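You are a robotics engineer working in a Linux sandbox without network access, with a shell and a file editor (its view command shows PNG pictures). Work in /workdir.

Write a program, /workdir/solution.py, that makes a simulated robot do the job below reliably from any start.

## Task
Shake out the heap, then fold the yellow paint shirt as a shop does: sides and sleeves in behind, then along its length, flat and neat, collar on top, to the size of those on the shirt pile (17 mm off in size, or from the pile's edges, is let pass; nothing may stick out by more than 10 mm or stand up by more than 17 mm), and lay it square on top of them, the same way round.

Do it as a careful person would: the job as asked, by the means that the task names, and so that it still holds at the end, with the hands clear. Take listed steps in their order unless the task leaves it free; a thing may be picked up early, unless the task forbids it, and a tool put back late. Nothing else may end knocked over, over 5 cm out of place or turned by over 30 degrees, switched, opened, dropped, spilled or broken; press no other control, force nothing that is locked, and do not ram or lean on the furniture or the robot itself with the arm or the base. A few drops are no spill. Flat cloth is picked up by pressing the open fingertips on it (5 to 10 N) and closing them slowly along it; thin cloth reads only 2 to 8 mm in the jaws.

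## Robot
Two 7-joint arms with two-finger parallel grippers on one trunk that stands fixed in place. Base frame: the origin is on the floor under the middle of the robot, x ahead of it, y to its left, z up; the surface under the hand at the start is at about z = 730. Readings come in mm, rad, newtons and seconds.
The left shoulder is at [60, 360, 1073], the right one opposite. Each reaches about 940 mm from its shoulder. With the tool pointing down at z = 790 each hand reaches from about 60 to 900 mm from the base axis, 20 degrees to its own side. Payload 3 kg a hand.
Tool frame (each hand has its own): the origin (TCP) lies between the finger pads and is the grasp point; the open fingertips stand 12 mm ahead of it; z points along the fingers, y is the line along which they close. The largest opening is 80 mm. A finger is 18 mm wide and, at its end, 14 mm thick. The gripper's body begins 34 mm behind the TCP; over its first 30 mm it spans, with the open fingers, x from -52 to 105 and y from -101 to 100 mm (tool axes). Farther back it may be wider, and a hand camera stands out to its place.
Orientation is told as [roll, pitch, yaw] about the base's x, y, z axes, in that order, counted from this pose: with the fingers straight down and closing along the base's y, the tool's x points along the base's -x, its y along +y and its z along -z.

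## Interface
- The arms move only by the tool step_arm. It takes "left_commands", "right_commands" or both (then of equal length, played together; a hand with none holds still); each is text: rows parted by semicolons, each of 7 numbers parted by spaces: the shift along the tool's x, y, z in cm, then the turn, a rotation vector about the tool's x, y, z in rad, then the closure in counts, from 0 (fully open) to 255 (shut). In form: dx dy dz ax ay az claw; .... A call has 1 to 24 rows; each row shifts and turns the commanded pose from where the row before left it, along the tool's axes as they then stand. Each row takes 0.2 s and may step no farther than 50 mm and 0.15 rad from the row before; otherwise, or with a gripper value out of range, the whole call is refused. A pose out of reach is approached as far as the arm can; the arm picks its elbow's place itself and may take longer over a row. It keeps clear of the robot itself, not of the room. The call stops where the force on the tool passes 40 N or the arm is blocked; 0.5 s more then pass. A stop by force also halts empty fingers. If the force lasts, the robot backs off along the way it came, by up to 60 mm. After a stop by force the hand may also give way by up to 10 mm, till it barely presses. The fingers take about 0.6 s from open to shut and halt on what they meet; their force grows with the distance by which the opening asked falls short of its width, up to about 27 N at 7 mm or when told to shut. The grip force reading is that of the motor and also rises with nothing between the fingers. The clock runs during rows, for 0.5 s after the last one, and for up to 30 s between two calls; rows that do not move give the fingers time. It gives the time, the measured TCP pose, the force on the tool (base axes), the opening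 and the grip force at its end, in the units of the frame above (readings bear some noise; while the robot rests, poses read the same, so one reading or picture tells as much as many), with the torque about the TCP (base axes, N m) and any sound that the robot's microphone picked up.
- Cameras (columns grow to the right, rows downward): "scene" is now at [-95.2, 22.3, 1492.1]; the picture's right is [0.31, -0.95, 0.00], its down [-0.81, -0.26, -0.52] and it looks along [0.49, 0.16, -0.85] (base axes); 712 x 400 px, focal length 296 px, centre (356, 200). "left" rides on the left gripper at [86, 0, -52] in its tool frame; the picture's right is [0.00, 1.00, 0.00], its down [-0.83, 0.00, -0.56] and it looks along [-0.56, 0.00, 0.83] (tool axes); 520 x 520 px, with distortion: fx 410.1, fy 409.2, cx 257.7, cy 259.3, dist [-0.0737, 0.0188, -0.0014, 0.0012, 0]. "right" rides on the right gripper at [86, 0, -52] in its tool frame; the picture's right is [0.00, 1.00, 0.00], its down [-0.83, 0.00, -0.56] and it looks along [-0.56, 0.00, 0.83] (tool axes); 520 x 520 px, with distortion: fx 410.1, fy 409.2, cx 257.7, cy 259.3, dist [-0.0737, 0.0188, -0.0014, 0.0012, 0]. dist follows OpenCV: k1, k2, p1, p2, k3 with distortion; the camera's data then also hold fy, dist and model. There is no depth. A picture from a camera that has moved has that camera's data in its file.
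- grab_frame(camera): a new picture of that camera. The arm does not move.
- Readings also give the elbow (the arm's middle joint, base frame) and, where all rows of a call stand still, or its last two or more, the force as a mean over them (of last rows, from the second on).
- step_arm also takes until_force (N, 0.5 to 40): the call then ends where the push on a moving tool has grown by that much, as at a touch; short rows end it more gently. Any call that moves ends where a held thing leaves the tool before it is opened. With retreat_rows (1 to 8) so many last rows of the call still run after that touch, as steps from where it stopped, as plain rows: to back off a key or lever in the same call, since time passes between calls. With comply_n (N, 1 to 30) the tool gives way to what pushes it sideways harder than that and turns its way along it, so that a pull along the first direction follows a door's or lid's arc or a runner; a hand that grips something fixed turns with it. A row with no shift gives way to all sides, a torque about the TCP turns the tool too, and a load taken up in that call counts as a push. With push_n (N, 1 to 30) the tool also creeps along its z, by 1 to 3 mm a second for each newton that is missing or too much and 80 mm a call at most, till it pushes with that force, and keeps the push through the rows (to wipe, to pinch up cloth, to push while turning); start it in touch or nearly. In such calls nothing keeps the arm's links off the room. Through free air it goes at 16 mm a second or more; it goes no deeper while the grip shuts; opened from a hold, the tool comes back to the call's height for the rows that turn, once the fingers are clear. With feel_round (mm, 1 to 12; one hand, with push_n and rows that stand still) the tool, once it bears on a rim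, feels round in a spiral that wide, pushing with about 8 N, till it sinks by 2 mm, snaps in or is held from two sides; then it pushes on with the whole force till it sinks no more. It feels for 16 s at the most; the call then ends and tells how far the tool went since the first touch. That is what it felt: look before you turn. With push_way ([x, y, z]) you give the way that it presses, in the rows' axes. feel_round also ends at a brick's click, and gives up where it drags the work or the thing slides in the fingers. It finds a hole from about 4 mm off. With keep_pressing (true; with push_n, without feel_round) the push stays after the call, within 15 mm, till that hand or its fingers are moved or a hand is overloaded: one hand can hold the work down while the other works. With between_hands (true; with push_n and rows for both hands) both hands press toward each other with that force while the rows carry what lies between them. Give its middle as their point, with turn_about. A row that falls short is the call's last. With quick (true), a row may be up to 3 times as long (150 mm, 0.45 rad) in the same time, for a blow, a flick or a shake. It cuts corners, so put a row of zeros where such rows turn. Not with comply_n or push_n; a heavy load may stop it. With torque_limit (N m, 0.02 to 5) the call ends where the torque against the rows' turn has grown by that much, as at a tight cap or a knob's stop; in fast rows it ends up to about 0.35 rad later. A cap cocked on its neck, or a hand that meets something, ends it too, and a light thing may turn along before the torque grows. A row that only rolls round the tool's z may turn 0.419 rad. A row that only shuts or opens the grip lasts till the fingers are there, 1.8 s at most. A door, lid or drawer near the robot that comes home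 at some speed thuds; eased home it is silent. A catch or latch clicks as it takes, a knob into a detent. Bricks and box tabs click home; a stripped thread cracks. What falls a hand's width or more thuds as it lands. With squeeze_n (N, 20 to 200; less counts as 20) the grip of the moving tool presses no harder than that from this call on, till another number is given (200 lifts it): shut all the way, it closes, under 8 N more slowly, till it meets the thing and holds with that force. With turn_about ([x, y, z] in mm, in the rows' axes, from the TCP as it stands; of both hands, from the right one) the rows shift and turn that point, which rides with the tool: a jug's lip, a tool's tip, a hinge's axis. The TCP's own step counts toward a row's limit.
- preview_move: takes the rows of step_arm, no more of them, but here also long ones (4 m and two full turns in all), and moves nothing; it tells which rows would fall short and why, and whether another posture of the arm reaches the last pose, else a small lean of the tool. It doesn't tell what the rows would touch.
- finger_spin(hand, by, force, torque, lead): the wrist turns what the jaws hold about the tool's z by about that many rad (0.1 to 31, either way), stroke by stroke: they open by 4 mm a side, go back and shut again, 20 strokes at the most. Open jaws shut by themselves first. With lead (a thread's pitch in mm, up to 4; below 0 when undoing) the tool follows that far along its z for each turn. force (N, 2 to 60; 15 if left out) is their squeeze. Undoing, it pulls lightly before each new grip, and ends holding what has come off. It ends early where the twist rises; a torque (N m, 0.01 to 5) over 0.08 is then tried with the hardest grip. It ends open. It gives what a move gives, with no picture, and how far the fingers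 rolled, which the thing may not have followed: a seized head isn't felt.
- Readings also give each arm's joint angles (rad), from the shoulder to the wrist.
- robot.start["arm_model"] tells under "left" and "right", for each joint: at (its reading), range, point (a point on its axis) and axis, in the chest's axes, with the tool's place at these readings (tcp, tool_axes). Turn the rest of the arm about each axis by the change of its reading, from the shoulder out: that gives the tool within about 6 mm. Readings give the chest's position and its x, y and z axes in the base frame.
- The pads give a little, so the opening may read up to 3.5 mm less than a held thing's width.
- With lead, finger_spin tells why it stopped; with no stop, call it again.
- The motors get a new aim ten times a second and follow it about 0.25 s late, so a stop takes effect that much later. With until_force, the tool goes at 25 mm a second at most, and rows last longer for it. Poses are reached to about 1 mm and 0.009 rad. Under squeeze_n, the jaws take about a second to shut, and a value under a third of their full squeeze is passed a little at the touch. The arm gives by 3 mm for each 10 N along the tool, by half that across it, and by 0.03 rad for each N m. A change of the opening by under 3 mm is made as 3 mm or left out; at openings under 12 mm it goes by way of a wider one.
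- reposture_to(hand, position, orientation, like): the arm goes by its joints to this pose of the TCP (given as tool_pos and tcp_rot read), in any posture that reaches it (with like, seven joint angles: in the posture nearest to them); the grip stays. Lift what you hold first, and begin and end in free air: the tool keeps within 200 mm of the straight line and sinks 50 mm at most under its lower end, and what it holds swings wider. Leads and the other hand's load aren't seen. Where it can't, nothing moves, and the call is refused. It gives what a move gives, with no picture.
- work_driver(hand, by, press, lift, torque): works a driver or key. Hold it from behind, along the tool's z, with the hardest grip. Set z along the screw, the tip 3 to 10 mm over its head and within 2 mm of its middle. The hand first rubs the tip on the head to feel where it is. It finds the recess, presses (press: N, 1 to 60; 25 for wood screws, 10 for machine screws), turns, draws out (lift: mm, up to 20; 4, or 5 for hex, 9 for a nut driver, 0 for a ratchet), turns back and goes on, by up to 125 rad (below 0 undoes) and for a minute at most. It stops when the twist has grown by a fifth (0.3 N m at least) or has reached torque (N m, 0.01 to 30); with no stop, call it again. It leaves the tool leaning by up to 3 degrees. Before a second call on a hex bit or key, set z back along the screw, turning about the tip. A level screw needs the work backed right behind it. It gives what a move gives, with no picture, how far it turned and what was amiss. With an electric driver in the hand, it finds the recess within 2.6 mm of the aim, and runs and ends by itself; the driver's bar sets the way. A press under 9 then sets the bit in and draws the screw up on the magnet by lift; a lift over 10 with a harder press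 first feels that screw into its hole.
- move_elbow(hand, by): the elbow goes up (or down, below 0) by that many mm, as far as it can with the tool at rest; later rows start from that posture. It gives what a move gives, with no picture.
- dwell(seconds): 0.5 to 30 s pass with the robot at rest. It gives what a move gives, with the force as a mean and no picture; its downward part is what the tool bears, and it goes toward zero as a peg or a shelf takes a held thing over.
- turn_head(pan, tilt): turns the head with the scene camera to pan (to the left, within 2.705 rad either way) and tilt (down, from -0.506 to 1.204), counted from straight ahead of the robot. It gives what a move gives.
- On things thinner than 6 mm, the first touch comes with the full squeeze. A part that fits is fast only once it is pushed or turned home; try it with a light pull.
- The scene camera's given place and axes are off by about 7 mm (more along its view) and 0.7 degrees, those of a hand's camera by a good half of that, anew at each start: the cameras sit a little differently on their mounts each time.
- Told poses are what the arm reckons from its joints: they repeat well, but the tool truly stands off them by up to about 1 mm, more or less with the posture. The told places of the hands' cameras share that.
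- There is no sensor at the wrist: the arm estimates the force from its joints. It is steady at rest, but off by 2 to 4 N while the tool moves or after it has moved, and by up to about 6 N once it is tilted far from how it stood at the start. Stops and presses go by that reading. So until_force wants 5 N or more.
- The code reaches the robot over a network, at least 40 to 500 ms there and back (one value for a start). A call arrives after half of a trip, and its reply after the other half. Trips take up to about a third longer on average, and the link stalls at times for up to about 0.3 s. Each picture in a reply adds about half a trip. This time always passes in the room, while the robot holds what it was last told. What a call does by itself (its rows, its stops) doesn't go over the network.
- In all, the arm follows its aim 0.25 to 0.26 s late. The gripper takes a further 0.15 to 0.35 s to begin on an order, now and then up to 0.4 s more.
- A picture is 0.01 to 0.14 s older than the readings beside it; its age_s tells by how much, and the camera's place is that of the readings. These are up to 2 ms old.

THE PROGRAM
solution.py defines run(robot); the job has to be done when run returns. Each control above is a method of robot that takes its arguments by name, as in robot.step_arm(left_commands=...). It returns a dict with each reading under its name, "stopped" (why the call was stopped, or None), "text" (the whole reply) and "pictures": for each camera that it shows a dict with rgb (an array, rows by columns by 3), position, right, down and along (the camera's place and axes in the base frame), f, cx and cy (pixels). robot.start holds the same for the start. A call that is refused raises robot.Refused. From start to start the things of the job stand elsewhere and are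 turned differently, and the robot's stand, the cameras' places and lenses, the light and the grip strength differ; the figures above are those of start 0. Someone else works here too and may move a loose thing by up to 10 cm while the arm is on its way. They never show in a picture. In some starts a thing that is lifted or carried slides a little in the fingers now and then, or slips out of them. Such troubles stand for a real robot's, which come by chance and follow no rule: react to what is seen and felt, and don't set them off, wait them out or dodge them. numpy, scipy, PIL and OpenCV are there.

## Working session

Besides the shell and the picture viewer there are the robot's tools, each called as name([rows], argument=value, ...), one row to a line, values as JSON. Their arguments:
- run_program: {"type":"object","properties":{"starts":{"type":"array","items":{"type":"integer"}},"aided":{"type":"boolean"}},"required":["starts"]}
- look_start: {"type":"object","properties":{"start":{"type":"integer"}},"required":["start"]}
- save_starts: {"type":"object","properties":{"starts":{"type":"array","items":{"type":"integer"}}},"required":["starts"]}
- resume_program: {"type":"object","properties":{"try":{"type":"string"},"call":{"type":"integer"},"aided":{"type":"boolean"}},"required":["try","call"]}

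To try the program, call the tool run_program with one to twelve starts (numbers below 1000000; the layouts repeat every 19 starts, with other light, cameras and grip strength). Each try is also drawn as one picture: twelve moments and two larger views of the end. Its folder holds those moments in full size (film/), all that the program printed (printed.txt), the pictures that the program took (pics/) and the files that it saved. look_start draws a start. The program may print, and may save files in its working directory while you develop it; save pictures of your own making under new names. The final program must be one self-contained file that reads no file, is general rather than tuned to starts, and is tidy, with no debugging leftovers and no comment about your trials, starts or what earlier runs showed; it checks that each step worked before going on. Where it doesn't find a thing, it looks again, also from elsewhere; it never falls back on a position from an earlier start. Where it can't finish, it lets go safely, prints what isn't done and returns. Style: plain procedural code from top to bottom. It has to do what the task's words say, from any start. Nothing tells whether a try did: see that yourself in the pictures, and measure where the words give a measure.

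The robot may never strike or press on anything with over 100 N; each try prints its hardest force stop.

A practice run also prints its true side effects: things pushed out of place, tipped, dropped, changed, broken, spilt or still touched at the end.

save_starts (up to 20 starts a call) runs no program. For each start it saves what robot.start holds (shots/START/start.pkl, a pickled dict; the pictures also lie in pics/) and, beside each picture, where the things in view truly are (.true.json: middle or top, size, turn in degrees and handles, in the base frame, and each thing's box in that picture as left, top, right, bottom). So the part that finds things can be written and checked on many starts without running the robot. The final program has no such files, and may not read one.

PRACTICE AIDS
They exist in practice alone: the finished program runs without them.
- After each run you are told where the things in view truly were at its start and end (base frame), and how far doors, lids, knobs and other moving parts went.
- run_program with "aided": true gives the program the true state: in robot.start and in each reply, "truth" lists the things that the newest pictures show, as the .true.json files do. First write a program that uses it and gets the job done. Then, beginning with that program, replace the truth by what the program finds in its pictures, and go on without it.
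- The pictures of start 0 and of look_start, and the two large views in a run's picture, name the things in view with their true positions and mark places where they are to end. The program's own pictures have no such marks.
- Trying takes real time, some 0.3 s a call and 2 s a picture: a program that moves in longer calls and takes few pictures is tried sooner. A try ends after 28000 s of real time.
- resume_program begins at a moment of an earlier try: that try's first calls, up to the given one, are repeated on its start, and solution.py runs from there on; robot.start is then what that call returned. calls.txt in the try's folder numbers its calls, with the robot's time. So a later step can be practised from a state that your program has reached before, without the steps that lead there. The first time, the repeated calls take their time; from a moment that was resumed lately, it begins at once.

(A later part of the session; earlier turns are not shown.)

```bash
cd /workdir && wc -l src/*.py dev/*.py && cat src/a_head.py src/b_move.py
```

```text
   100 src/a_head.py
    95 src/b_move.py
   186 src/c_see.py
   191 src/d_look.py
   408 src/e_job.py
    41 dev/cal0.py
    41 dev/cal1.py
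    13 dev/dry.py
    17 dev/e1.py
    63 dev/e2.py
    64 dev/e3.py
    68 dev/e4.py
     8 dev/elb.py
    61 dev/fake.py
     6 dev/guard.py
     2 dev/ids.py
     7 dev/kin0.py
    64 dev/lib0.py
    80 dev/lib1.py
    87 dev/lib2.py
    42 dev/logtail.py
    27 dev/looks.py
    36 dev/mkres.py
    10 dev/mont.py
    28 dev/p1.py
    23 dev/res8.py
     8 dev/snaps.py
    26 dev/synth.py
   127 dev/t.py
     8 dev/v8.py
    33 dev/vis0.py
    19 dev/x1.py
    19 dev/x2.py
    23 dev/x3.py
    14 dev/x4.py
  2045 total
"""Shakes out the yellow shirt, folds it as a shop does and lays it on the shirt pile.

Lengths are in mm and angles in rad, in the base frame. A pose is (position, rotation matrix).
"""
from types import SimpleNamespace

import cv2
import numpy as np
from scipy.optimize import least_squares
from scipy.spatial import cKDTree
from scipy.spatial.transform import Rotation

HANDS = ('left', 'right')
SIDE = {'left': 1, 'right': -1}
OTHER = {'left': 'right', 'right': 'left'}
SHOULDER = {hand: np.array([60.0, 360.0 * SIDE[hand]]) for hand in HANDS}
FINGERS_DOWN = np.diag([-1.0, 1.0, -1.0])
TABLE = 730.0
FINGERTIP = 12.0    # the fingertips stand this far ahead of the TCP
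PLY = 3.0           # thickness of the flat shirt, front and back together

# Half of the shirt's body: (distance from the hem, distance from the middle line).
HEM_CORNER, ARMPIT, SHOULDER_SEAM, COLLAR_TIP = (0, 160), (255, 160), (388, 138), (430, 55)

CAMERA_AT, CAMERA_LOOKS = np.array([86.0, 0, -52]), np.array([-0.56, 0, 0.83])
LOOK_POSTURE = {'left': (0.0, 0.0, 0.5, 1.82, -0.2, 1.4, -1.0), 'right': (0.12, -0.1, 0.2, 2.0, -0.2, 1.3, -1.2)}
POSTURE_PLAY = {'left': 0.2, 'right': 0.4}
REACH, WRIST = 785, 207
PRESS, TOUCH = 3.3, 1.0
LAY_OPENING, LAY_BITE, LAY_LEAN, SLACK = 38, 27, 0.45, 12
SHAKE = np.array([(0, 0, 90), (0, 0, 0), (0, 0, 90), (0, 0, 0)])
ROUNDS, FLAT, BLOTS, SHUFFLE = 7, (6, 16), 500, 100
ARCH, DUCK, CORNER_STATION, TAPER = 0.85, 0.32, 24, 12
SIDE_OPENING, SIDE_BITE, SIDE_LOSS, SIDE_LEAN, SIDE_HEIGHTS, SIDE_MISS = 34, np.array([22, 26]), np.array([12, 14]), 0.5, (22, 38), 14
HEM_SPAN, HEM_OPENING, HEM_BITE, HEM_LOSS, HEM_LEAN, HEM_HEIGHT, LENGTH_MISS = 130, 38, 27, 18, 0.55, 50, 14
END_OPENING, END_BITE, END_SWEEP, END_LEAN, END_CLEAR, OVER, GROWTH = 48, 32, 55, 0.5, 16, 15, 12
END_SPAN, END_INWARD, END_SLIT = 130, {'left': 0.25, 'right': 0.0}, 28
PUSHER, BERTH_X, BERTH_GAP, PILE_LOFT = 14, 575, 235, 7

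now = SimpleNamespace()


class Setback(Exception):
    """A step did not come out as it should."""


# ---------------------------------------------------------------- geometry

def turn(vector):
    return Rotation.from_rotvec(vector).as_matrix()


def unit(vector):
    return np.asarray(vector, float) / np.linalg.norm(vector)


def left_of(direction):
    return np.array([-direction[1], direction[0]])


def turned(direction, angle):
    return np.cos(angle) * np.asarray(direction) + np.sin(angle) * left_of(direction)


def angle_between(first, second):
    return np.arctan2(left_of(first) @ second, np.dot(first, second))


def distance(a, b):
    return np.linalg.norm(np.subtract(a, b), axis=-1)


def at_height(point, height):
    return np.array([point[0], point[1], TABLE + height])


def rotation_of(attitude):
    """Fingers down with the camera at a heading, then the fingertips leaned toward x and y."""
    heading, lean_x, lean_y = attitude
    return turn([lean_y, -lean_x, 0]) @ turn([0, 0, heading - np.pi]) @ FINGERS_DOWN


def tips_at(point, height, rotation):
    """The pose that puts the fingertips so high over this point of the table."""
    return at_height(point, height + 9 * abs(rotation[2, 0])) - FINGERTIP * rotation[:, 2], rotation


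def attitude_of(hand, rotation):
    """The inverse of rotation_of, with the heading counted within the range of this hand's wrist."""
    fingers = rotation[:, 2]
    lean = fingers[:2] / np.sinc(np.arccos(np.clip(-fingers[2], -1, 1)) / np.pi)
    camera = turn([-lean[1], lean[0], 0]) @ rotation[:, 0]
    heading = (SIDE[hand] * np.arctan2(camera[1], camera[0]) + 0.9) % (2 * np.pi) - 0.9
    return np.array([SIDE[hand] * heading, *lean])


def facing(camera, lean=(0, 0)):
    return rotation_of((np.arctan2(camera[1], camera[0]), *lean))


# ---------------------------------------------------------------- moving

def call(control, **arguments):
    reply = getattr(now.robot, control)(**arguments)
    now.reading = {**now.reading, **reply}
    return reply


def pose(hand):
    tilt = Rotation.from_euler('xyz', now.reading[hand + '_tcp_rot']).as_matrix()
    return np.array(now.reading[hand + '_tool_pos'], float), tilt @ FINGERS_DOWN


def follow_aim(cut_short):
    """Keeps the commanded poses in step with the robot's, which start anew after a stop."""
    for hand in HANDS:
        (aim, aim_turn), (place, place_turn) = now.aim[hand], pose(hand)
        free = place[2] > TABLE + 90 and np.linalg.norm(now.reading[hand + '_force']) < 6
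        share = 1.0 if cut_short or distance(aim, place) > 15 else 0.3 if free else 0.0
        slip = Rotation.from_matrix(place_turn @ aim_turn.T).as_rotvec()
        now.aim[hand] = aim + share * (place - aim), turn(share * slip) @ aim_turn


def play(paths, **options):
    """Runs each hand through its list of (position, rotation, opening), one row each."""
    for first in range(0, len(next(iter(paths.values()))), 24):
        commands = {}
        for hand, path in paths.items():
            rows = []
            for place, rotation, opening in path[first:first + 24]:
                aim, aim_turn = now.aim[hand]
                row = *(aim_turn.T @ (place - aim) / 10), *Rotation.from_matrix(aim_turn.T @ rotation).as_rotvec()
                rows.append(' '.join(f'{value:.4f}' for value in row) + f' {round(255 * (1 - opening / 80))}')
                now.aim[hand], now.opening[hand] = (place, rotation), opening
            commands[hand + '_commands'] = ';'.join(rows)
        reply = call('step_arm', **commands, **options)
        lag = max(distance(now.aim[hand][0], pose(hand)[0]) for hand in paths)
        fell_short = 'out of reach' in reply['text']
        follow_aim(fell_short or bool(reply['stopped']))
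        if reply['stopped'] and 'as much as was asked' in reply['stopped']:
            return
        if reply['stopped'] or (fell_short and lag > 10):
            raise Setback(reply['stopped'] or 'a move was out of reach')


def move(*waypoints, **options):
    """Goes through waypoints, each {hand: (position, rotation, opening)}; what is None or left out stays.

    A waypoint's 'step' is its longest row in mm.
    """
    hands = [hand for hand in HANDS if any(hand in waypoint for waypoint in waypoints)]
    last = {hand: (*now.aim[hand], now.opening[hand]) for hand in hands}
    paths = {hand: [] for hand in hands}
    for waypoint in waypoints:
        goal = {hand: [old if new is None else new for old, new in zip(last[hand], (*waypoint.get(hand, ()), None, None, None))]
                for hand in hands}
        swing = {hand: attitude_of(hand, goal[hand][1]) - attitude_of(hand, last[hand][1]) for hand in hands}
        rows = int(max(max(distance(goal[hand][0], last[hand][0]) / waypoint.get('step', 45),
                           np.linalg.norm(swing[hand]) / 0.125) for hand in hands)) + 1
        for hand in hands:
            place, attitude = last[hand][0], attitude_of(hand, last[hand][1])
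            paths[hand] += [(place + (goal[hand][0] - place) * part, rotation_of(attitude + swing[hand] * part), goal[hand][2])
                            for part in np.arange(1, rows + 1) / rows]
        last = goal
    play(paths, **options)


def shifted(hands, shift, **extra):
    return {**{hand: (now.aim[hand][0] + shift,) for hand in hands}, **extra}


def set_opening(hands, opening):
    move({hand: (None, None, opening) for hand in hands})


def abreast(x, height, span, forward=0.0, inward=0.0):
    """Both hands side by side over the work lane, cameras outward."""
    return {hand: (at_height((x, now.lane + side * span / 2), height), facing((0, side), (forward, -side * inward)))
            for hand, side in SIDE.items()}


def reach_lean(hand, point, closing):
    """The lean, at right angles to the closing line, that a hand needs to reach a far point on the table."""
    outward = point - SHOULDER[hand]
    way = left_of(closing) * np.sign(left_of(closing) @ outward)
    return way * np.clip((np.linalg.norm(outward) - 740) / 200, 0, 0.4)


def set_posture(hand, like):
    """Brings the elbow back to its usual place, with the hand where it is."""
    call('reposture_to', hand=hand, position=list(now.reading[hand + '_tool_pos']),
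         orientation=list(now.reading[hand + '_tcp_rot']), like=list(like))
    now.aim[hand] = pose(hand)
```

```bash
cd /workdir && cat src/c_see.py src/d_look.py
```

```text
# ---------------------------------------------------------------- pictures

def on_plane(picture, pixels, z):
    """Where the rays through these pixels meet the level plane at z."""
    lens = np.array([[picture['f'], 0, picture['cx']], [0, picture.get('fy', picture['f']), picture['cy']], [0, 0, 1]])
    flat = cv2.undistortPoints(np.asarray(pixels, float).reshape(-1, 1, 2), lens,
                               np.array(picture.get('dist', np.zeros(5)), float))[:, 0]
    rays = flat[:, :1] * picture['right'] + flat[:, 1:] * picture['down'] + picture['along']
    return (picture['position'] + rays * ((z - picture['position'][2]) / rays[:, 2:]))[:, :2]


def project(picture, points):
    """Pixels of points; those that the lens can't show get a pixel outside the picture."""
    local = (points - picture['position']) @ np.column_stack([picture['right'], picture['down'], picture['along']])
    depth = np.maximum(local[..., 2], 1e-3)
    x, y = local[..., 0] / depth, local[..., 1] / depth
    k1, k2, p1, p2, k3 = picture.get('dist', np.zeros(5))
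    r2 = x * x + y * y
    radial = 1 + r2 * (k1 + r2 * (k2 + r2 * k3))
    column = (x * radial + 2 * p1 * x * y + p2 * (r2 + 2 * x * x)) * picture['f'] + picture['cx']
    row = (y * radial + p1 * (r2 + 2 * y * y) + 2 * p2 * x * y) * picture.get('fy', picture['f']) + picture['cy']
    return np.where((r2 < 3)[..., None], np.stack([column, row], -1), -9).astype(np.float32)


def balanced(picture):
    """The picture's colours as fractions of the bare table's."""
    rgb = cv2.GaussianBlur(picture['rgb'].astype(np.float32), (0, 0), 0.7)
    sample = rgb[::4, ::4].reshape(-1, 3)
    pale = sample[np.ptp(sample, axis=1) < 0.35 * sample.max(1)]
    if len(pale) < 200:
        pale = sample
    return rgb / np.median(pale[pale[:, 2] >= np.median(pale[:, 2])], axis=0)


def clear_of_fingers(picture):
    """Mask of the pixels that the camera's own fingers don't cover."""
    clear = np.ones(picture['rgb'].shape[:2], np.uint8)
    if 'opening' in picture:
        half = picture['opening'] / 2
        for side in (1, -1):
            finger = np.array([(x, side * (half + y), z) for x, y, z in (
                (13, -4, 16), (13, 19, 16), (-13, -4, 16), (-13, 19, 16),
                (15, -4, -20), (15, 32, -20), (-15, -4, -20), (-15, 32, -20))])
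            pixels = project(picture, picture['tool'][0] + finger @ picture['tool'][1].T)
            cv2.fillConvexPoly(clear, cv2.convexHull(pixels.astype(np.int32)), 0)
    return clear


def from_above(picture, corner, size, z):
    """The plane at z as a map of 1 mm cells (column x, row y, from corner), and which cells were seen."""
    x, y = np.meshgrid(np.linspace(-2, size[0] + 1, size[0] // 4 + 2), np.linspace(-2, size[1] + 1, size[1] // 4 + 2))
    pixels = project(picture, np.dstack([x + corner[0], y + corner[1], np.full_like(x, z)]))
    column, row = np.meshgrid((np.arange(size[0]) + 2) / (x[0, 1] + 2), (np.arange(size[1]) + 2) / (y[1, 0] + 2))
    pixels = cv2.remap(pixels, column.astype(np.float32), row.astype(np.float32), cv2.INTER_LINEAR)
    seen = cv2.remap(clear_of_fingers(picture), pixels, None, cv2.INTER_NEAREST)
    seen = cv2.erode(seen, np.ones((9, 9), np.uint8)) > 0
    return cv2.remap(balanced(picture), pixels, None, cv2.INTER_LINEAR), seen


def is_yellow(colours):
    red, green, blue = np.moveaxis(colours, -1, 0)
    return (blue < 0.56 * red) & (green > 0.6 * red) & (green < 1.05 * red) & (red > 0.15)


def disc(diameter):
    return cv2.getStructuringElement(cv2.MORPH_ELLIPSE, (diameter, diameter))


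def largest_patch(mask, clean=5):
    """The mask's largest patch, filled, and its outline; (zeros, None) if there is none."""
    mask = cv2.morphologyEx(mask.astype(np.uint8), cv2.MORPH_CLOSE, disc(clean))
    mask = cv2.morphologyEx(mask, cv2.MORPH_OPEN, disc(clean))
    outlines = cv2.findContours(mask, cv2.RETR_EXTERNAL, cv2.CHAIN_APPROX_NONE)[0]
    patch = np.zeros_like(mask)
    if not outlines:
        return patch, None
    outline = max(outlines, key=cv2.contourArea)
    cv2.drawContours(patch, [outline], 0, 1, -1)
    return patch, outline[:, 0].astype(float)


def evenly(line, spacing=2.0):
    """A closed line, sampled at even steps."""
    line = np.vstack([line, line[:1]])
    run = np.concatenate([[0], np.cumsum(distance(line[1:], line[:-1]))])
    steps = np.arange(0, run[-1], spacing)
    return np.column_stack([np.interp(steps, run, line[:, 0]), np.interp(steps, run, line[:, 1])])


def map_cloth(pictures, middle, z, size=(760, 840)):
    """The yellow cloth's footprint: what all of the pictures agree on. None if there is no such cloth."""
    corner = np.round(np.subtract(middle, np.divide(size, 2)))
    maps = [from_above(picture, corner, size, z) for picture in pictures]
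    seen = np.any([shown for _, shown in maps], axis=0)
    yellow = seen & np.all([is_yellow(colours) | ~shown for colours, shown in maps], axis=0)
    patch, outline = largest_patch(yellow)
    if patch.sum() < 5000:
        return None
    blots = cv2.morphologyEx(cv2.erode(patch, disc(13)) & ~yellow, cv2.MORPH_OPEN, disc(5))
    cut_off = np.sum((cv2.dilate(patch, disc(7)) > 0) & ~seen)
    outline = evenly(cv2.approxPolyDP(outline.astype(np.float32), 1.0, True)[:, 0] + corner)
    return SimpleNamespace(corner=corner, level=z, maps=maps, seen=seen, patch=patch, outline=outline, whole=cut_off < 60,
                           area=int(patch.sum()), blots=int(blots.sum()),
                           middle=np.argwhere(patch).mean(0)[::-1] + corner)


# ---------------------------------------------------------------- reading the shirt

def outline_corners(outline):
    """Indices of the outline's outward corners."""
    before, after = outline - np.roll(outline, 16, 0), np.roll(outline, -16, 0) - outline
    bend = np.arctan2(before[:, 0] * after[:, 1] - before[:, 1] * after[:, 0], (before * after).sum(1))
    bend *= np.sign(bend.sum())
    nearby = np.max([np.roll(bend, k) for k in range(-15, 16)], axis=0)
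    return np.flatnonzero((bend > 0.7) & (bend == nearby))


def stitch_depth(cloth, edge, inward):
    """How clearly a dark line runs along inside this stretch of the outline, as a hem's stitching does."""
    points = (edge[:, None] + np.arange(3, 27)[:, None] * inward - cloth.corner).astype(np.float32)
    best = 0.0
    for colours, shown in cloth.maps:
        valid = cv2.remap(shown.astype(np.uint8), points, None, cv2.INTER_NEAREST).all(1)
        shade = np.log(cv2.remap(colours[..., 0], points, None, cv2.INTER_LINEAR)[valid] + 0.01)
        dips = np.minimum(shade[:, :-8], shade[:, 8:]) - shade[:, 4:-4]
        pieces = [dips[k:k + 15].mean(0).max() for k in range(0, len(dips) - 14, 15)]
        if len(pieces) >= 3:
            best = max(best, np.median(pieces))
    return best


def straight_edges(cloth):
    """Stretches of the outline that could be the hem, the likeliest first."""
    outline, edges = cloth.outline, []
    corners = outline_corners(outline)
    for first in corners:
        for last in corners:
            edge = np.roll(outline, -first, 0)[:(last - first) % len(outline) + 1]
            length = distance(edge[0], edge[-1])
            if not 1.4 * HEM_CORNER[1] < length < 2.2 * HEM_CORNER[1] or 2 * len(edge) > 1.25 * length:
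                continue
            along, middle = unit(edge[-1] - edge[0]), (edge[0] + edge[-1]) / 2
            inward = left_of(along) * np.sign(left_of(along) @ (cloth.middle - middle))
            bulge = np.abs((edge - middle) @ inward).max()
            sides = unit(outline[first - 30] - edge[0]), unit(outline[(last + 30) % len(outline)] - edge[-1])
            skew = sum(np.arccos(np.clip(side @ inward, -1, 1)) for side in sides)
            stitch = stitch_depth(cloth, edge[8:-8], inward)
            score = min(stitch, 0.06) / 0.03 - bulge / 25 - skew - abs(length - 2 * HEM_CORNER[1]) / 60
            edges.append(SimpleNamespace(ends=edge[[0, -1]], middle=middle, inward=inward, stitch=stitch, score=score))
    return sorted(edges, key=lambda edge: -edge.score)


def across_of(shirt):
    """The way across a shirt; it is the robot's left where the collar points at the robot."""
    return -left_of(shirt.axis)


def to_table(shirt, along, across):
    """The point that lies so far from the shirt's hem and so far across from its middle line."""
    return shirt.hem + np.multiply.outer(along, shirt.axis) + np.multiply.outer(across, across_of(shirt))


def to_shirt(shirt, points):
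    return (points - shirt.hem) @ np.column_stack([shirt.axis, across_of(shirt)])


def fit_body(cloth, edge):
    """Lays the body's pattern on the outline, starting from this edge as the hem."""
    stretches = ((0, 0), HEM_CORNER), (HEM_CORNER, np.subtract(ARMPIT, (35, 0))), (SHOULDER_SEAM, COLLAR_TIP)
    half = np.vstack([np.linspace(a, b, int(distance(a, b) / 10)) for a, b in stretches])
    pattern = np.vstack([half, half * [1, -1]])
    tree = cKDTree(cloth.outline)

    def placed(x):
        return SimpleNamespace(hem=x[:2], axis=np.array([np.cos(x[2] / 300), np.sin(x[2] / 300)]))

    def misses(x):
        return tree.query(to_table(placed(x), *pattern.T))[0]

    first = [*edge.middle, 300 * np.arctan2(edge.inward[1], edge.inward[0])]
    fit = least_squares(misses, first, loss='soft_l1', f_scale=4, diff_step=None, x_scale=10, max_nfev=40)
    shirt = placed(fit.x)
    shirt.miss, shirt.worst = np.mean(fit.fun), np.percentile(fit.fun, 95)
    return shirt


# ---------------------------------------------------------------- looking

def remounted(picture, offset):
    """The picture with its camera shifted and turned on its mount (turns in 1/500 rad)."""
    axes = np.column_stack([picture['right'], picture['down'], picture['along']])
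    right, down, along = (axes @ turn(offset[3:] / 500)).T
    return {**picture, 'position': picture['position'] + axes @ offset[:3], 'right': right, 'down': down, 'along': along}


def picture_from(camera, reply=None):
    picture = (reply or call('grab_frame', camera=camera))['pictures'][camera]
    if camera in HANDS:
        picture = {**picture, 'tool': pose(camera), 'opening': now.reading[camera + '_width']}
    return remounted(picture, now.mount.get(camera, np.zeros(6)))


def paint_spots(picture):
    """Pixels of the small dark spots on the bare table."""
    rgb = picture['rgb']
    ground = cv2.medianBlur(rgb, 31).astype(np.float32) + 4
    dark = (1 - (cv2.GaussianBlur(rgb.astype(np.float32), (0, 0), 1.0) + 4) / ground).max(2)
    grey = ground.mean(2)
    bare = (grey > 0.55 * np.percentile(grey, 70)) & (np.ptp(ground, axis=2) < 0.3 * grey)
    bare = cv2.erode(bare.astype(np.uint8), np.ones((25, 25), np.uint8), borderValue=0)
    count, labels, boxes, middles = cv2.connectedComponentsWithStats((dark > 0.13).astype(np.uint8))
    spots = []
    for label in range(1, count):
        x, y, wide, high, area = boxes[label]
        if 4 <= area <= 300 and max(wide, high) < 2.5 * min(wide, high) and bare[int(middles[label, 1]), int(middles[label, 0])]:
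            weight = np.where(labels[y:y + high, x:x + wide] == label, dark[y:y + high, x:x + wide] - 0.1, 0)
            spots.append([x + np.average(np.arange(wide), weights=weight.sum(0)),
                          y + np.average(np.arange(high), weights=weight.sum(1))])
    return np.array(spots)


def calibrate():
    """Finds how the hand cameras sit on their mounts, from the table's spots seen in several poses."""
    shots = [(hand, picture_from(hand, now.robot.start)) for hand in HANDS]
    for height, span, heading, lean in ((320, 420, 2.97, 0.0), (190, 400, 1.57, 0.1), (270, 330, 0.57, 0.2)):
        cameras = {hand: np.array([np.cos(heading), side * np.sin(heading)]) for hand, side in SIDE.items()}
        move({hand: (at_height((620, side * span / 2 - 50), height), facing(cameras[hand], lean * cameras[hand]))
              for hand, side in SIDE.items()})
        shots += [(hand, picture_from(hand)) for hand in HANDS]
    shots = [(HANDS.index(hand), picture, paint_spots(picture)) for hand, picture in shots]
    shots = [shot for shot in shots if len(shot[2])]

    def spots_on_table(x):
        return [on_plane(remounted(picture, x[6 * k:6 * k + 6]), spots, TABLE + x[12]) for k, picture, spots in shots]

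    def misses(x):
        spots = spots_on_table(x)
        return np.concatenate([(spots[i][a] - spots[j][b]).ravel() for i, j, a, b in pairs] + [x[:12] / 4, x[12:]])

    offsets = np.zeros(13)
    for gate in (18, 8, 3):
        found, pairs = spots_on_table(offsets), []
        for i in range(len(found)):
            for j in range(i):
                gaps = distance(found[i][:, None], found[j])
                a, b = np.arange(len(gaps)), gaps.argmin(1)
                same = (gaps[a, b] < gate) & (gaps.argmin(0)[b] == a)
                pairs.append((i, j, a[same], b[same]))
        offsets = least_squares(misses, offsets, loss='soft_l1', f_scale=gate / 6).x
    now.mount = {'left': offsets[:6], 'right': offsets[6:12]}


def hands_up(x=560.0, y=0.0):
    """Raises both hands over the work lane, with the elbows drawn in."""
    move({hand: (place + [0, y, 0], rotation, 0) for hand, (place, rotation) in abreast(x, 420, 400, inward=-0.25).items()})
    for hand in HANDS:
        if abs(now.reading[hand + '_joint angles'][0] - LOOK_POSTURE[hand][0]) > POSTURE_PLAY[hand]:
            set_posture(hand, LOOK_POSTURE[hand])


def look(height=PLY):
    """The shirt's footprint, whose rim is about so high, seen from above with both hand cameras."""
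    others = [(430, 0), (620, 0), (480, -170), (480, 60), (620, -170)]
    x, y = 560, 0
    for _ in range(7):
        hands_up(x, y)
        cloth = map_cloth([picture_from(hand) for hand in HANDS], (x, now.lane + y), TABLE + height)
        if cloth and cloth.whole:
            return cloth
        if cloth and distance(cloth.middle, (x, now.lane + y)) > 40:
            x, y = np.clip(cloth.middle - [0, now.lane], (400, -200), (620, 60))
        elif others:
            x, y = others.pop(0)
    raise Setback('the yellow shirt is not in sight')


def survey(cloth):
    """Finds the table's front edge, and a work lane that leaves the hands room beside what stands on the left."""
    shade = np.max([np.where(shown, colours.min(2), 0) for colours, shown in cloth.maps], axis=0)
    dark = cloth.seen & (shade < 0.6) & (cv2.dilate(cloth.patch, disc(61)) == 0)
    off_table = np.flatnonzero(dark.sum(0) > 0.6 * cloth.seen.sum(0) + 10)
    off_table = off_table[off_table + cloth.corner[0] < cloth.middle[0]]
    edge = off_table.max() if len(off_table) else 0
    now.front = cloth.corner[0] + edge
    things = cv2.morphologyEx(dark[:, edge + 25:].astype(np.uint8), cv2.MORPH_OPEN, disc(11))
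    ys = np.flatnonzero(things.sum(1) > 15) + cloth.corner[1]
    now.lane = float(np.clip(ys[ys > 100].min(initial=400) - 270, -60, 30))


def spot_pile():
    """Roughly where the pile is: a shirt-sized coloured patch, not yellow, amid bare table."""
    corner, size = np.array([200, -900]), (1000, 1500)
    for pan, tilt in ((-0.3, 0.85), (-0.7, 0.8), (0.1, 0.75), (-0.3, 1.05)):
        call('turn_head', pan=pan, tilt=tilt)
        colours, seen = from_above(picture_from('scene'), corner, size, TABLE + 35)
        vivid = seen & (np.ptp(colours, axis=2) > 0.35 * colours.max(2)) & (colours.max(2) > 0.15) & ~is_yellow(colours)
        vivid = cv2.morphologyEx(vivid.astype(np.uint8), cv2.MORPH_OPEN, disc(15))
        count, labels, boxes, middles = cv2.connectedComponentsWithStats(vivid)
        for label in sorted(range(1, count), key=lambda label: -boxes[label, 4]):
            if 20000 < boxes[label, 4] < 90000:
                patch = (labels == label).astype(np.uint8)
                rim = cv2.dilate(patch, np.ones((101, 101))) > cv2.dilate(patch, np.ones((61, 61)))
                if np.mean(colours[rim].min(1) > 0.55) > 0.7:
                    return middles[label] + corner
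    raise Setback('the shirt pile is not in sight')


def pile_pictures(middle):
    """Two pictures of this place from above, with the right hand's camera."""
    forward = np.clip((distance(middle, SHOULDER['right']) - 560) / 500, 0, 0.45)
    pictures = []
    for outward in (0.35, 0.8):
        rotation = facing((0, -1), (forward, -outward))
        camera = at_height(middle + [0, 45], 40) - 400 * rotation @ CAMERA_LOOKS
        move({'right': (camera - rotation @ CAMERA_AT, rotation, 0)})
        pictures.append(picture_from('right'))
    return pictures


def top_height(pictures, middle):
    """The height over the table at which the two pictures of this place agree best."""
    def agreement(height):
        details = []
        for picture in pictures:
            shade = np.log(from_above(picture, middle - 70, (140, 140), TABLE + height)[0] + 0.05)
            details.append(unit((shade - cv2.GaussianBlur(shade, (0, 0), 6)).ravel()))
        return details[0] @ details[1]

    rough = max(np.arange(10, 110, 5), key=agreement)
    return float(max(np.arange(rough - 4, rough + 5), key=agreement))


def box_round(outline, way):
    """The least rectangle round an outline; its axis is the side that points most nearly this way."""
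    middle, sizes, degrees = cv2.minAreaRect(outline.astype(np.float32))
    side = np.array([np.cos(np.radians(degrees)), np.sin(np.radians(degrees))])
    choices = [(side, *sizes), (-side, *sizes), (left_of(side), *sizes[::-1]), (-left_of(side), *sizes[::-1])]
    axis, length, width = max(choices, key=lambda choice: choice[0] @ way if way is not None else choice[1])
    return SimpleNamespace(middle=np.array(middle), axis=axis, length=length, width=width)


def read_pile(pictures, rough):
    """The top shirt's rectangle, with its axis toward the collar, and its height."""
    height = top_height(pictures, rough)
    corner = np.round(rough) - 220
    maps = [from_above(picture, corner, (440, 440), TABLE + height - 6) for picture in pictures]
    top = np.any([seen for _, seen in maps], axis=0)
    for colours, seen in maps:
        tint = colours / (colours.sum(2, keepdims=True) + 0.02)
        own = np.median(tint[170:270, 170:270], axis=(0, 1))
        top &= (distance(tint, own) < 0.5 * distance(own, 1 / 3)) | ~seen
    patch, outline = largest_patch(top, 7)
    if outline is None or not 20000 < patch.sum() < 80000:
        return None
    pile = box_round(outline + corner, None)
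    pile.height = height
    # The collar's seams show as dark lines in the plain cloth.
    plain = cv2.erode(patch & top, disc(15)) > 0
    seams = np.mean([cv2.morphologyEx(cv2.GaussianBlur(np.log(colours.sum(2) + 0.05), (0, 0), 1), cv2.MORPH_BLACKHAT, disc(9))
                     for colours, _ in maps], axis=0)[plain]
    along = (np.argwhere(plain)[:, ::-1] + corner - pile.middle) @ pile.axis
    ahead, behind = (np.mean(seams[way * along > 0.2 * pile.length] ** 2) for way in (1, -1))
    if behind > ahead:
        pile.axis = -pile.axis
    return pile if patch.sum() > 0.84 * pile.length * pile.width else None


def measure_pile():
    for _ in range(3):
        rough = spot_pile()
        pile = read_pile(pile_pictures(rough), rough)
        if pile:
            return pile
        hands_up()
    raise Setback('the shirt pile could not be measured')
```

```bash
cd /workdir && cat src/e_job.py
```

```text
# ---------------------------------------------------------------- handling cloth

def check_hold(hands):
    if any(now.reading[hand + '_width'] < 1.0 for hand in hands):
        raise Setback('the fingers hold no cloth')


def check_unmoved(cloth, hand, point):
    """Compares the cloth round this point, seen from the hand above it, with the last look."""
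    corner = np.round(point) - 50
    colours, seen = from_above(picture_from(hand), corner, (100, 100), cloth.level)
    before = cv2.getRectSubPix(cloth.patch * 255, (100, 100), tuple(corner - cloth.corner + 49.5)) > 127
    if seen.sum() > 2000 and np.mean((is_yellow(colours) != before)[seen]) > 0.3:
        raise Setback('the shirt has been moved')


def over(spots, height, opening, step=45):
    """The waypoint that puts the fingertips so high over {hand: (point, rotation)}."""
    return {'step': step, **{hand: (*tips_at(point, height, rotation), opening) for hand, (point, rotation) in spots.items()}}


def pinch(cloth, spots, opening, thickness=PLY, via=()):
    """Presses the open fingertips on the cloth at {hand: (point, rotation)} and closes them."""
    def pressing(heights):
        return {'step': 12, **{hand: (*tips_at(point, heights[hand], rotation), opening) for hand, (point, rotation) in spots.items()}}

    move(*via, over(spots, 110, opening))
    for hand, (point, _) in spots.items():
        check_unmoved(cloth, hand, point)
    heights = dict.fromkeys(spots, thickness - PRESS)
    move(over(spots, thickness + 18, opening), pressing(heights))
    for _ in range(4):
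        give = {hand: pose(hand)[0][2] - now.aim[hand][0][2] for hand in spots}
        wrong = [hand for hand in spots if give[hand] > PRESS + 1.5 or (give[hand] < PRESS - 1.5 and heights[hand] > -2)]
        if not wrong:
            break
        heights.update({hand: heights[hand] + give[hand] - PRESS for hand in wrong})
        move(pressing(heights))
    set_opening(spots, 0)
    check_hold(spots)


def let_go(way, opening=40):
    """Lets the held edge fall flat and draws the hands off along this way and upward."""
    check_hold(HANDS)
    set_opening(HANDS, opening)
    move(shifted(HANDS, [*(25 * way), 15], step=15), shifted(HANDS, [*(25 * way), 80]))


def turn_over(ends):
    """Carries what the hands hold over an arc to {hand: pose}."""
    starts = {hand: now.aim[hand] for hand in ends}
    longest = max(distance(starts[hand][0], ends[hand][0]) for hand in ends)
    paths = {hand: [] for hand in ends}
    for angle in np.linspace(0, np.pi, max(8, int(longest / 24)) + 1)[1:]:
        part = (1 - np.cos(angle)) / 2
        for hand, (goal, rotation) in ends.items():
            start = starts[hand][0]
            rise = (ARCH * distance(start[:2], goal[:2]) - (goal - start)[2]) / 2 * np.sin(angle)
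            swing = Rotation.from_matrix(rotation @ starts[hand][1].T).as_rotvec()
            paths[hand].append((start + (goal - start) * part + [0, 0, rise], turn(swing * part) @ starts[hand][1], 0))
    play(paths)


def slide(strokes, via=()):
    """Sets the shut fingertips on the cloth and draws it over the table through a list of {hand: (point, rotation)}."""
    move(*via, over(strokes[0], 100, 0), over(strokes[0], 20, 0), *[over(spots, TOUCH, 0, 16) for spots in strokes],
         over(strokes[-1], 100, 0))


def apart(spots):
    """The waypoint from which hands that work one behind the other come in, each from its own side."""
    return {hand: (at_height((min(point[0], 720), now.lane + 125 * SIDE[hand]), 200), rotation)
            for hand, (point, rotation) in spots.items()}


# ---------------------------------------------------------------- shaking out

def share_out(points):
    """Gives each hand one of two points: the one on its side, or the far one to the arm that is nearer."""
    a, b = points
    far_side = np.clip((a[1] + b[1]) / 400, -0.5, 0.5)
    return dict(zip(HANDS, (a, b) if (a - b) @ [far_side, 1] > 0 else (b, a)))


def tip_spots(cloth):
    """Where to pinch the two tips of the cloth that lie farthest apart."""
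    outline = cloth.outline[::2]
    gaps = distance(outline[:, None], outline)
    tips = share_out(outline[list(np.unravel_index(gaps.argmax(), gaps.shape))])
    cells = np.argwhere(cloth.patch)[::5, ::-1] + cloth.corner
    spots = {}
    for hand, side in SIDE.items():
        outward = unit(tips[hand] - cells[distance(cells, tips[hand]) < 45].mean(0))
        camera = unit(outward + side * unit(tips['left'] - tips['right']))
        point = tips[hand] - 34 * outward
        spots[hand] = point, facing(camera, reach_lean(hand, point, left_of(camera)))
    return spots


def hem_spots(cloth, hem):
    """Where to pinch the hem near its two ends."""
    ends = share_out(hem.ends)
    spots = {}
    for hand, side in SIDE.items():
        camera = side * unit(ends['left'] - ends['right'])
        point = ends[hand] - 18 * camera
        near = cloth.outline[(np.abs((cloth.outline - point) @ camera) < 5) & (distance(cloth.outline, point) < 50)]
        if len(near):
            point = point + hem.inward * np.min((near - point) @ hem.inward)
        point = point + hem.inward * (LAY_BITE - LAY_OPENING / 2)
        spots[hand] = point, facing(camera, reach_lean(hand, point, left_of(camera)))
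    return spots


def shake_and_lay():
    """Lifts what both hands hold, draws it taut, shakes it and lays it out away from the robot."""
    span = distance(now.aim['left'][0], now.aim['right'][0])
    move(shifted(HANDS, [0, 0, 80]), abreast(400, 470, max(span - 10, 150)))
    check_hold(HANDS)
    move({'step': 10, **abreast(400, 470, 470)}, until_force=6)
    check_hold(HANDS)
    span = distance(pose('left')[0], pose('right')[0]) - SLACK
    move(abreast(400, 470, span))
    play({hand: [(now.aim[hand][0] + stroke, now.aim[hand][1], 0) for stroke in SHAKE] for hand in HANDS}, quick=True)
    end = max(690, now.front + 425)
    spare = REACH - distance((end, abs(now.lane) - span / 2), SHOULDER['right'])
    lean = np.clip(spare / WRIST, 0, LAY_LEAN)
    move(abreast(end - 435, 440, span), {'step': 35, **abreast(end - 35, 85, span, -0.8 * lean)},
         {'step': 20, **abreast(end, 60, span, -lean)})
    let_go(np.array([min(1.0, 0.3 + 2 * lean), 0]))


def turn_round(cloth, angle):
    """Turns the spread shirt on the table by about this angle."""
    middle, goal = cloth.middle, np.array([now.front + 320, now.lane - 50])
    steps = int(abs(angle) / 1.2) + 1
    swing = 1.15 * angle / steps
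    for _ in range(steps):
        strokes = []
        for part in np.linspace(0, 1, 7):
            across = turned((0, 1), (part - 0.5) * swing)
            strokes.append({hand: (middle + part * (goal - middle) + 105 * side * across, facing(side * across, -0.1 * side * across))
                            for hand, side in SIDE.items()})
        slide(strokes)
        middle = goal


def read_shirt():
    """Looks at the shirt; gives the look, its likeliest hem and its place, or None for those that don't show."""
    cloth = look()
    edges = straight_edges(cloth)
    if not edges or edges[0].score < -1.0:
        return cloth, None, None
    shirt = fit_body(cloth, edges[0])
    flat = shirt.miss < FLAT[0] and shirt.worst < FLAT[1] and shirt.axis[0] < -0.97 and cloth.blots < BLOTS
    return cloth, edges[0], shirt if flat else None


def spread_out():
    """Shakes and lays the shirt until it lies flat on its front, collar toward the robot."""
    for _ in range(ROUNDS):
        cloth, hem, shirt = read_shirt()
        if shirt:
            return cloth, shirt
        if not hem:
            pinch(cloth, tip_spots(cloth), 50, thickness=3 * PLY)
            shake_and_lay()
            continue
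        # Laid out by its hem, the shirt turns over if the hem lay nearest, and stays as it is otherwise.
        angle = angle_between(hem.inward, (1 if cloth.blots > BLOTS else -1, 0))
        if abs(angle) > 0.9:
            turn_round(cloth, angle)
        else:
            pinch(cloth, hem_spots(cloth, hem), LAY_OPENING, thickness=PLY if hem.stitch > 0.05 else 2 * PLY)
            shake_and_lay()
    raise Setback('the shirt does not lie flat')


def in_file(shirt, far_hand, points, lean=0.0, also=None):
    """Spots for both hands on one side of the shirt, one near the hem and one near the sleeve, fingertips leaned outward."""
    outward = SIDE[far_hand] * across_of(shirt)
    far_lean = max((reach_lean(far_hand, point - lean * WRIST * outward, outward) for point in (points[0], also) if point is not None),
                   key=np.linalg.norm)
    return {far_hand: (points[0], facing(-shirt.axis, far_lean + lean * outward)),
            OTHER[far_hand]: (points[1], facing(-shirt.axis, -DUCK * shirt.axis + lean * outward))}


def draw_out_sleeves(shirt):
    """Slides the shirt to the right and back, so that the table rolls out the sleeve that trails."""
    for hand, sleeve, goal in (('right', 135, now.lane - SHUFFLE), ('left', 185, now.lane + 5)):
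        shift = np.array([0, goal - to_table(shirt, 200, 0)[1]])
        points = to_table(shirt, np.array([70, 305]), SIDE[hand] * np.array([125, sleeve]))
        strokes = [in_file(shirt, hand, points + part * shift, 0.15) for part in (0, 1)]
        slide(strokes, via=[apart(strokes[0])])
        move(apart(strokes[1]))
        shirt = SimpleNamespace(hem=shirt.hem + shift * 0.95, axis=shirt.axis)
    cloth, _, shirt = read_shirt()
    if not shirt:
        raise Setback('the shirt does not lie flat')
    return cloth, shirt


# ---------------------------------------------------------------- folding

def reach_across(cloth, shirt, along, side):
    """How far the cloth reaches to this side of the shirt's middle line, so far from the hem."""
    points = to_shirt(shirt, cloth.outline)
    near = side * points[np.abs(points[:, 0] - along) < 9, 1]
    if not np.any(near > 0):
        raise Setback('the shirt has shifted')
    return np.median(near[near > near.max() - 15])


def sleeve_tip(cloth, shirt, side):
    """How far from the hem the sleeve on this side reaches out farthest."""
    alongs = np.arange(290, 345, 5)
    return alongs[np.argmax([reach_across(cloth, shirt, along, side) for along in alongs])]


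def fold_side(cloth, shirt, hand, creases):
    """Folds this hand's side and sleeve over the back, to lie so far from the middle line at the hem and at the sleeve."""
    side = SIDE[hand]
    alongs = np.array([CORNER_STATION, sleeve_tip(cloth, shirt, side)])
    held = np.array([reach_across(cloth, shirt, along, side) for along in alongs]) - SIDE_BITE
    flaps = held - creases
    # Closing, the fingers draw the whole shirt outward by half of their opening.
    starts = to_table(shirt, alongs, side * (held + SIDE_OPENING / 2))
    ends = to_table(shirt, alongs, side * (creases - flaps + SIDE_OPENING / 2 + SIDE_LOSS))
    spots = in_file(shirt, hand, starts)
    pinch(cloth, spots, SIDE_OPENING, via=[apart(spots)])
    turn_over({name: tips_at(point, height, rotation)
               for (name, (point, rotation)), height in zip(in_file(shirt, hand, ends, SIDE_LEAN).items(), SIDE_HEIGHTS)})
    let_go(-side * across_of(shirt), 34)
    move(apart(spots))


def fold_sides(cloth, shirt, width):
    """Folds both sides in, the hem end a little narrower; gives the last look and the strip's rectangle."""
    widths = np.array([width - TAPER, width])
    fold_side(cloth, shirt, 'left', widths / 2)
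    cloth = look(2 * PLY)
    folded = np.array([reach_across(cloth, shirt, along, 1) for along in (CORNER_STATION, 320)])
    left_over = folded[0] + reach_across(cloth, shirt, CORNER_STATION, -1) - HEM_CORNER[1]
    if abs(left_over - widths[0] / 2) > SIDE_MISS or abs(np.diff(folded - widths / 2)) > 2 * SIDE_MISS:
        raise Setback('the first side did not fold in straight')
    fold_side(cloth, shirt, 'right', widths - folded)
    cloth = look(2 * PLY)
    strip = box_round(cloth.outline, shirt.axis)
    if abs(strip.width - width) > SIDE_MISS:
        raise Setback('the sides did not fold in to the width of the pile')
    return cloth, strip


def fold_length(cloth, strip, length):
    """Folds the hem up over the back; gives the last look and the packet's rectangle."""
    collar, across = strip.middle + strip.axis * strip.length / 2, across_of(strip)
    spots, ends = {}, {}
    for hand, side in SIDE.items():
        line = collar + side * HEM_SPAN / 2 * across
        near = cloth.outline[np.abs((cloth.outline - line) @ across) < 8]
        held = np.max((line - near) @ strip.axis) - HEM_BITE
        start = line - (held + HEM_OPENING / 2) * strip.axis
        inward = np.clip((distance(start, SHOULDER[hand]) - 700) / 250, 0.12, 0.34)
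        spots[hand] = start, facing(side * across, -side * inward * across)
        end = line - (2 * length - held + HEM_OPENING / 2 + HEM_LOSS) * strip.axis
        ends[hand] = tips_at(end, HEM_HEIGHT, facing(side * across, -side * 0.12 * across - HEM_LEAN * strip.axis))
    pinch(cloth, spots, HEM_OPENING, thickness=2 * PLY)
    turn_over(ends)
    let_go(strip.axis)
    cloth = look(3 * PLY)
    packet = box_round(cloth.outline, strip.axis)
    if abs(packet.length - length) > LENGTH_MISS or abs(packet.width - strip.width) > SIDE_MISS:
        raise Setback('the shirt did not fold to the length of the pile')
    return cloth, packet


# ---------------------------------------------------------------- moving the pile

def moved(pile, middle, swing):
    return SimpleNamespace(**{**vars(pile), 'middle': np.array(middle, float), 'axis': turned(pile.axis, swing)})


def push_pile(pile, goal, loaded):
    """Pushes the pile over an arc to the goal, with the right hand's open fingertips low against one side."""
    swing, chord = angle_between(pile.axis, goal.axis), goal.middle - pile.middle
    sides = [(way * pile.axis, pile.length) for way in (1, -1)] + [(way * left_of(pile.axis), pile.width) for way in (1, -1)]
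    way, depth = max(sides, key=lambda side: side[0] @ turned(chord, -swing / 2))

    def behind(part, gap, rise=0.0, step=45):
        angle = part * swing
        middle = pile.middle + part * turned(chord, (angle - swing) / 2) * np.sinc(angle / 2 / np.pi) / np.sinc(swing / 2 / np.pi)
        ahead = turned(way, angle)
        point = middle - ahead * (depth / 2 + PUSHER + gap)
        if loaded:      # leaned so far that the hand stays clear of the shirt on top
            return {'step': step, 'right': (at_height(point, 24 + rise), facing(ahead, 0.8 * ahead), 80)}
        lean = np.clip((distance(point, SHOULDER['right']) - REACH + 10) / WRIST, 0, 0.45)
        return {'step': step, 'right': (at_height(point, 24 + 30 * lean + rise), facing(-ahead, lean * turned(pile.axis, angle)), 80)}

    parts = np.linspace(0, 1, int(np.linalg.norm(chord) / 17) + 2)
    move(behind(0, 22, 200), behind(0, 22, 40), behind(0, 22, step=15))
    move(*[behind(part, 0, step=24) for part in parts], behind(1, 15, step=15), behind(1, 15, 200))


def route_for(pile, packet):
    """The places that the pile passes on its way to lie beside the packet, where both hands reach it."""
    y, routes = packet.middle[1] - BERTH_GAP, []
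    for swing in np.arange(-0.8, 0.81, 0.04):
        for drift in np.arange(-0.32, 0.33, 0.04):
            way = turned(left_of(pile.axis), drift + swing / 2)
            run = (y - pile.middle[1]) / way[1]
            # How far off the side's middle the push has to bear; it must stay between the fingers.
            bearing = abs(pile.width / 2 * np.tan(drift)) + abs(pile.width * pile.length / 6 * swing / max(abs(run), 1))
            stop = moved(pile, pile.middle + run * way, swing)
            if bearing < 34:
                routes.append((((stop.middle[0] - BERTH_X) / 50) ** 2 + (stop.axis[1] / 0.2) ** 2 + (bearing / 50) ** 2, stop))
    stop = min(routes, key=lambda route: route[0])[1]
    return [pile, stop] + ([moved(stop, (BERTH_X + 15, y), 0)] if stop.middle[0] > BERTH_X + 45 else [])


def park_left():
    move({'left': (at_height((450, 260), 380), facing((0, 1)))})


def fetch_pile(packet):
    """Slides the pile to where both hands reach it; its route is kept for the way back."""
    park_left()
    now.route = route_for(measure_pile(), packet)
    for start, goal in zip(now.route, now.route[1:]):
        push_pile(start, goal, loaded=False)
    pile = read_pile(pile_pictures(goal.middle), goal.middle)
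    if not pile or distance(pile.middle, goal.middle) > 40 or pile.axis @ goal.axis < 0.95:
        raise Setback('the pile did not follow the push')
    now.route[-1] = pile
    return pile


def return_pile():
    """Slides the pile back to where it stood."""
    park_left()
    while len(now.route) > 1:
        push_pile(now.route[-1], now.route[-2], loaded=True)
        now.route.pop()


# ---------------------------------------------------------------- stacking

def side_by_side(point, axis, lean):
    """Spots for both hands on the packet's fold, whose middle is at this point."""
    across = left_of(axis)
    return {hand: (point + side * END_SPAN / 2 * across, facing(side * across, lean * axis - side * END_INWARD[hand] * across))
            for hand, side in SIDE.items()}


def pick_up(cloth, packet, clearance):
    """Takes the packet by its fold and lifts it until it hangs."""
    axis, hang = -packet.axis, packet.length - END_BITE
    fold = packet.middle + axis * (packet.length / 2 - END_BITE + END_OPENING / 2)
    pinch(cloth, side_by_side(fold, axis, 0), END_OPENING, thickness=4 * PLY)
    move(*[over(side_by_side(fold - axis * hang * (1 - np.cos(angle)), axis, 0.2 * angle), 10 + hang * np.sin(angle), 0)
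           for angle in np.linspace(0, 1.3, 11)[1:]],
         over(side_by_side(fold - axis * hang * 0.8, axis, 0.3), hang + clearance + 45, 0, 25))
    check_hold(HANDS)


def lay_on(pile, length):
    """Lays the hanging packet on the pile, collar end first, so that its front comes on top."""
    hang, top = length - END_BITE, pile.height + PILE_LOFT
    end = pile.middle - pile.axis * (length / 2 - END_BITE)
    start = end + pile.axis * (hang + OVER)
    move(over(side_by_side(start, pile.axis, END_LEAN), top + hang + 35, 0, 30))
    check_hold(HANDS)
    move(over(side_by_side(start, pile.axis, END_LEAN), top + hang + 8, 0, 15),
         over(side_by_side(end + 25 * pile.axis, pile.axis, END_LEAN), top + END_CLEAR + 18, 0, 20),
         over(side_by_side(end, pile.axis, END_LEAN), top + END_CLEAR, 0, 12))
    check_hold(HANDS)
    set_opening(HANDS, END_SLIT)
    move(shifted(HANDS, [*(-END_SWEEP * pile.axis), 0], step=12), shifted(HANDS, [*(-END_SWEEP * pile.axis), 90]))


def inspect(pile):
    """How far the shirt's four edges stand out over the pile's: collar, fold, left, right."""
    cloth = map_cloth(pile_pictures(pile.middle), pile.middle, TABLE + pile.height + PILE_LOFT + 10, (440, 440))
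    if not cloth:
        raise Setback('the shirt does not lie on the pile')
    points = (cloth.outline - pile.middle) @ np.column_stack([pile.axis, left_of(pile.axis)])
    return np.column_stack([points.max(0), -points.min(0)]).ravel() - np.repeat([pile.length, pile.width], 2) / 2


def run(robot):
    now.robot, now.reading, now.mount, now.lane, now.route = robot, robot.start, {}, -40.0, []
    now.aim = {hand: pose(hand) for hand in HANDS}
    now.opening = dict.fromkeys(HANDS, 80)
    calibrate()
    survey(look())
    pile = measure_pile()
    cloth, shirt = spread_out()
    cloth, shirt = draw_out_sleeves(shirt)
    cloth, strip = fold_sides(cloth, shirt, pile.width + 3)
    cloth, packet = fold_length(cloth, strip, pile.length + 3 - GROWTH)
    pile = fetch_pile(packet)
    hands_up()
    pick_up(cloth, packet, pile.height)
    lay_on(pile, packet.length + GROWTH)
    park_left()
    inspect(pile)
    return_pile()
    inspect(now.route[0])
```

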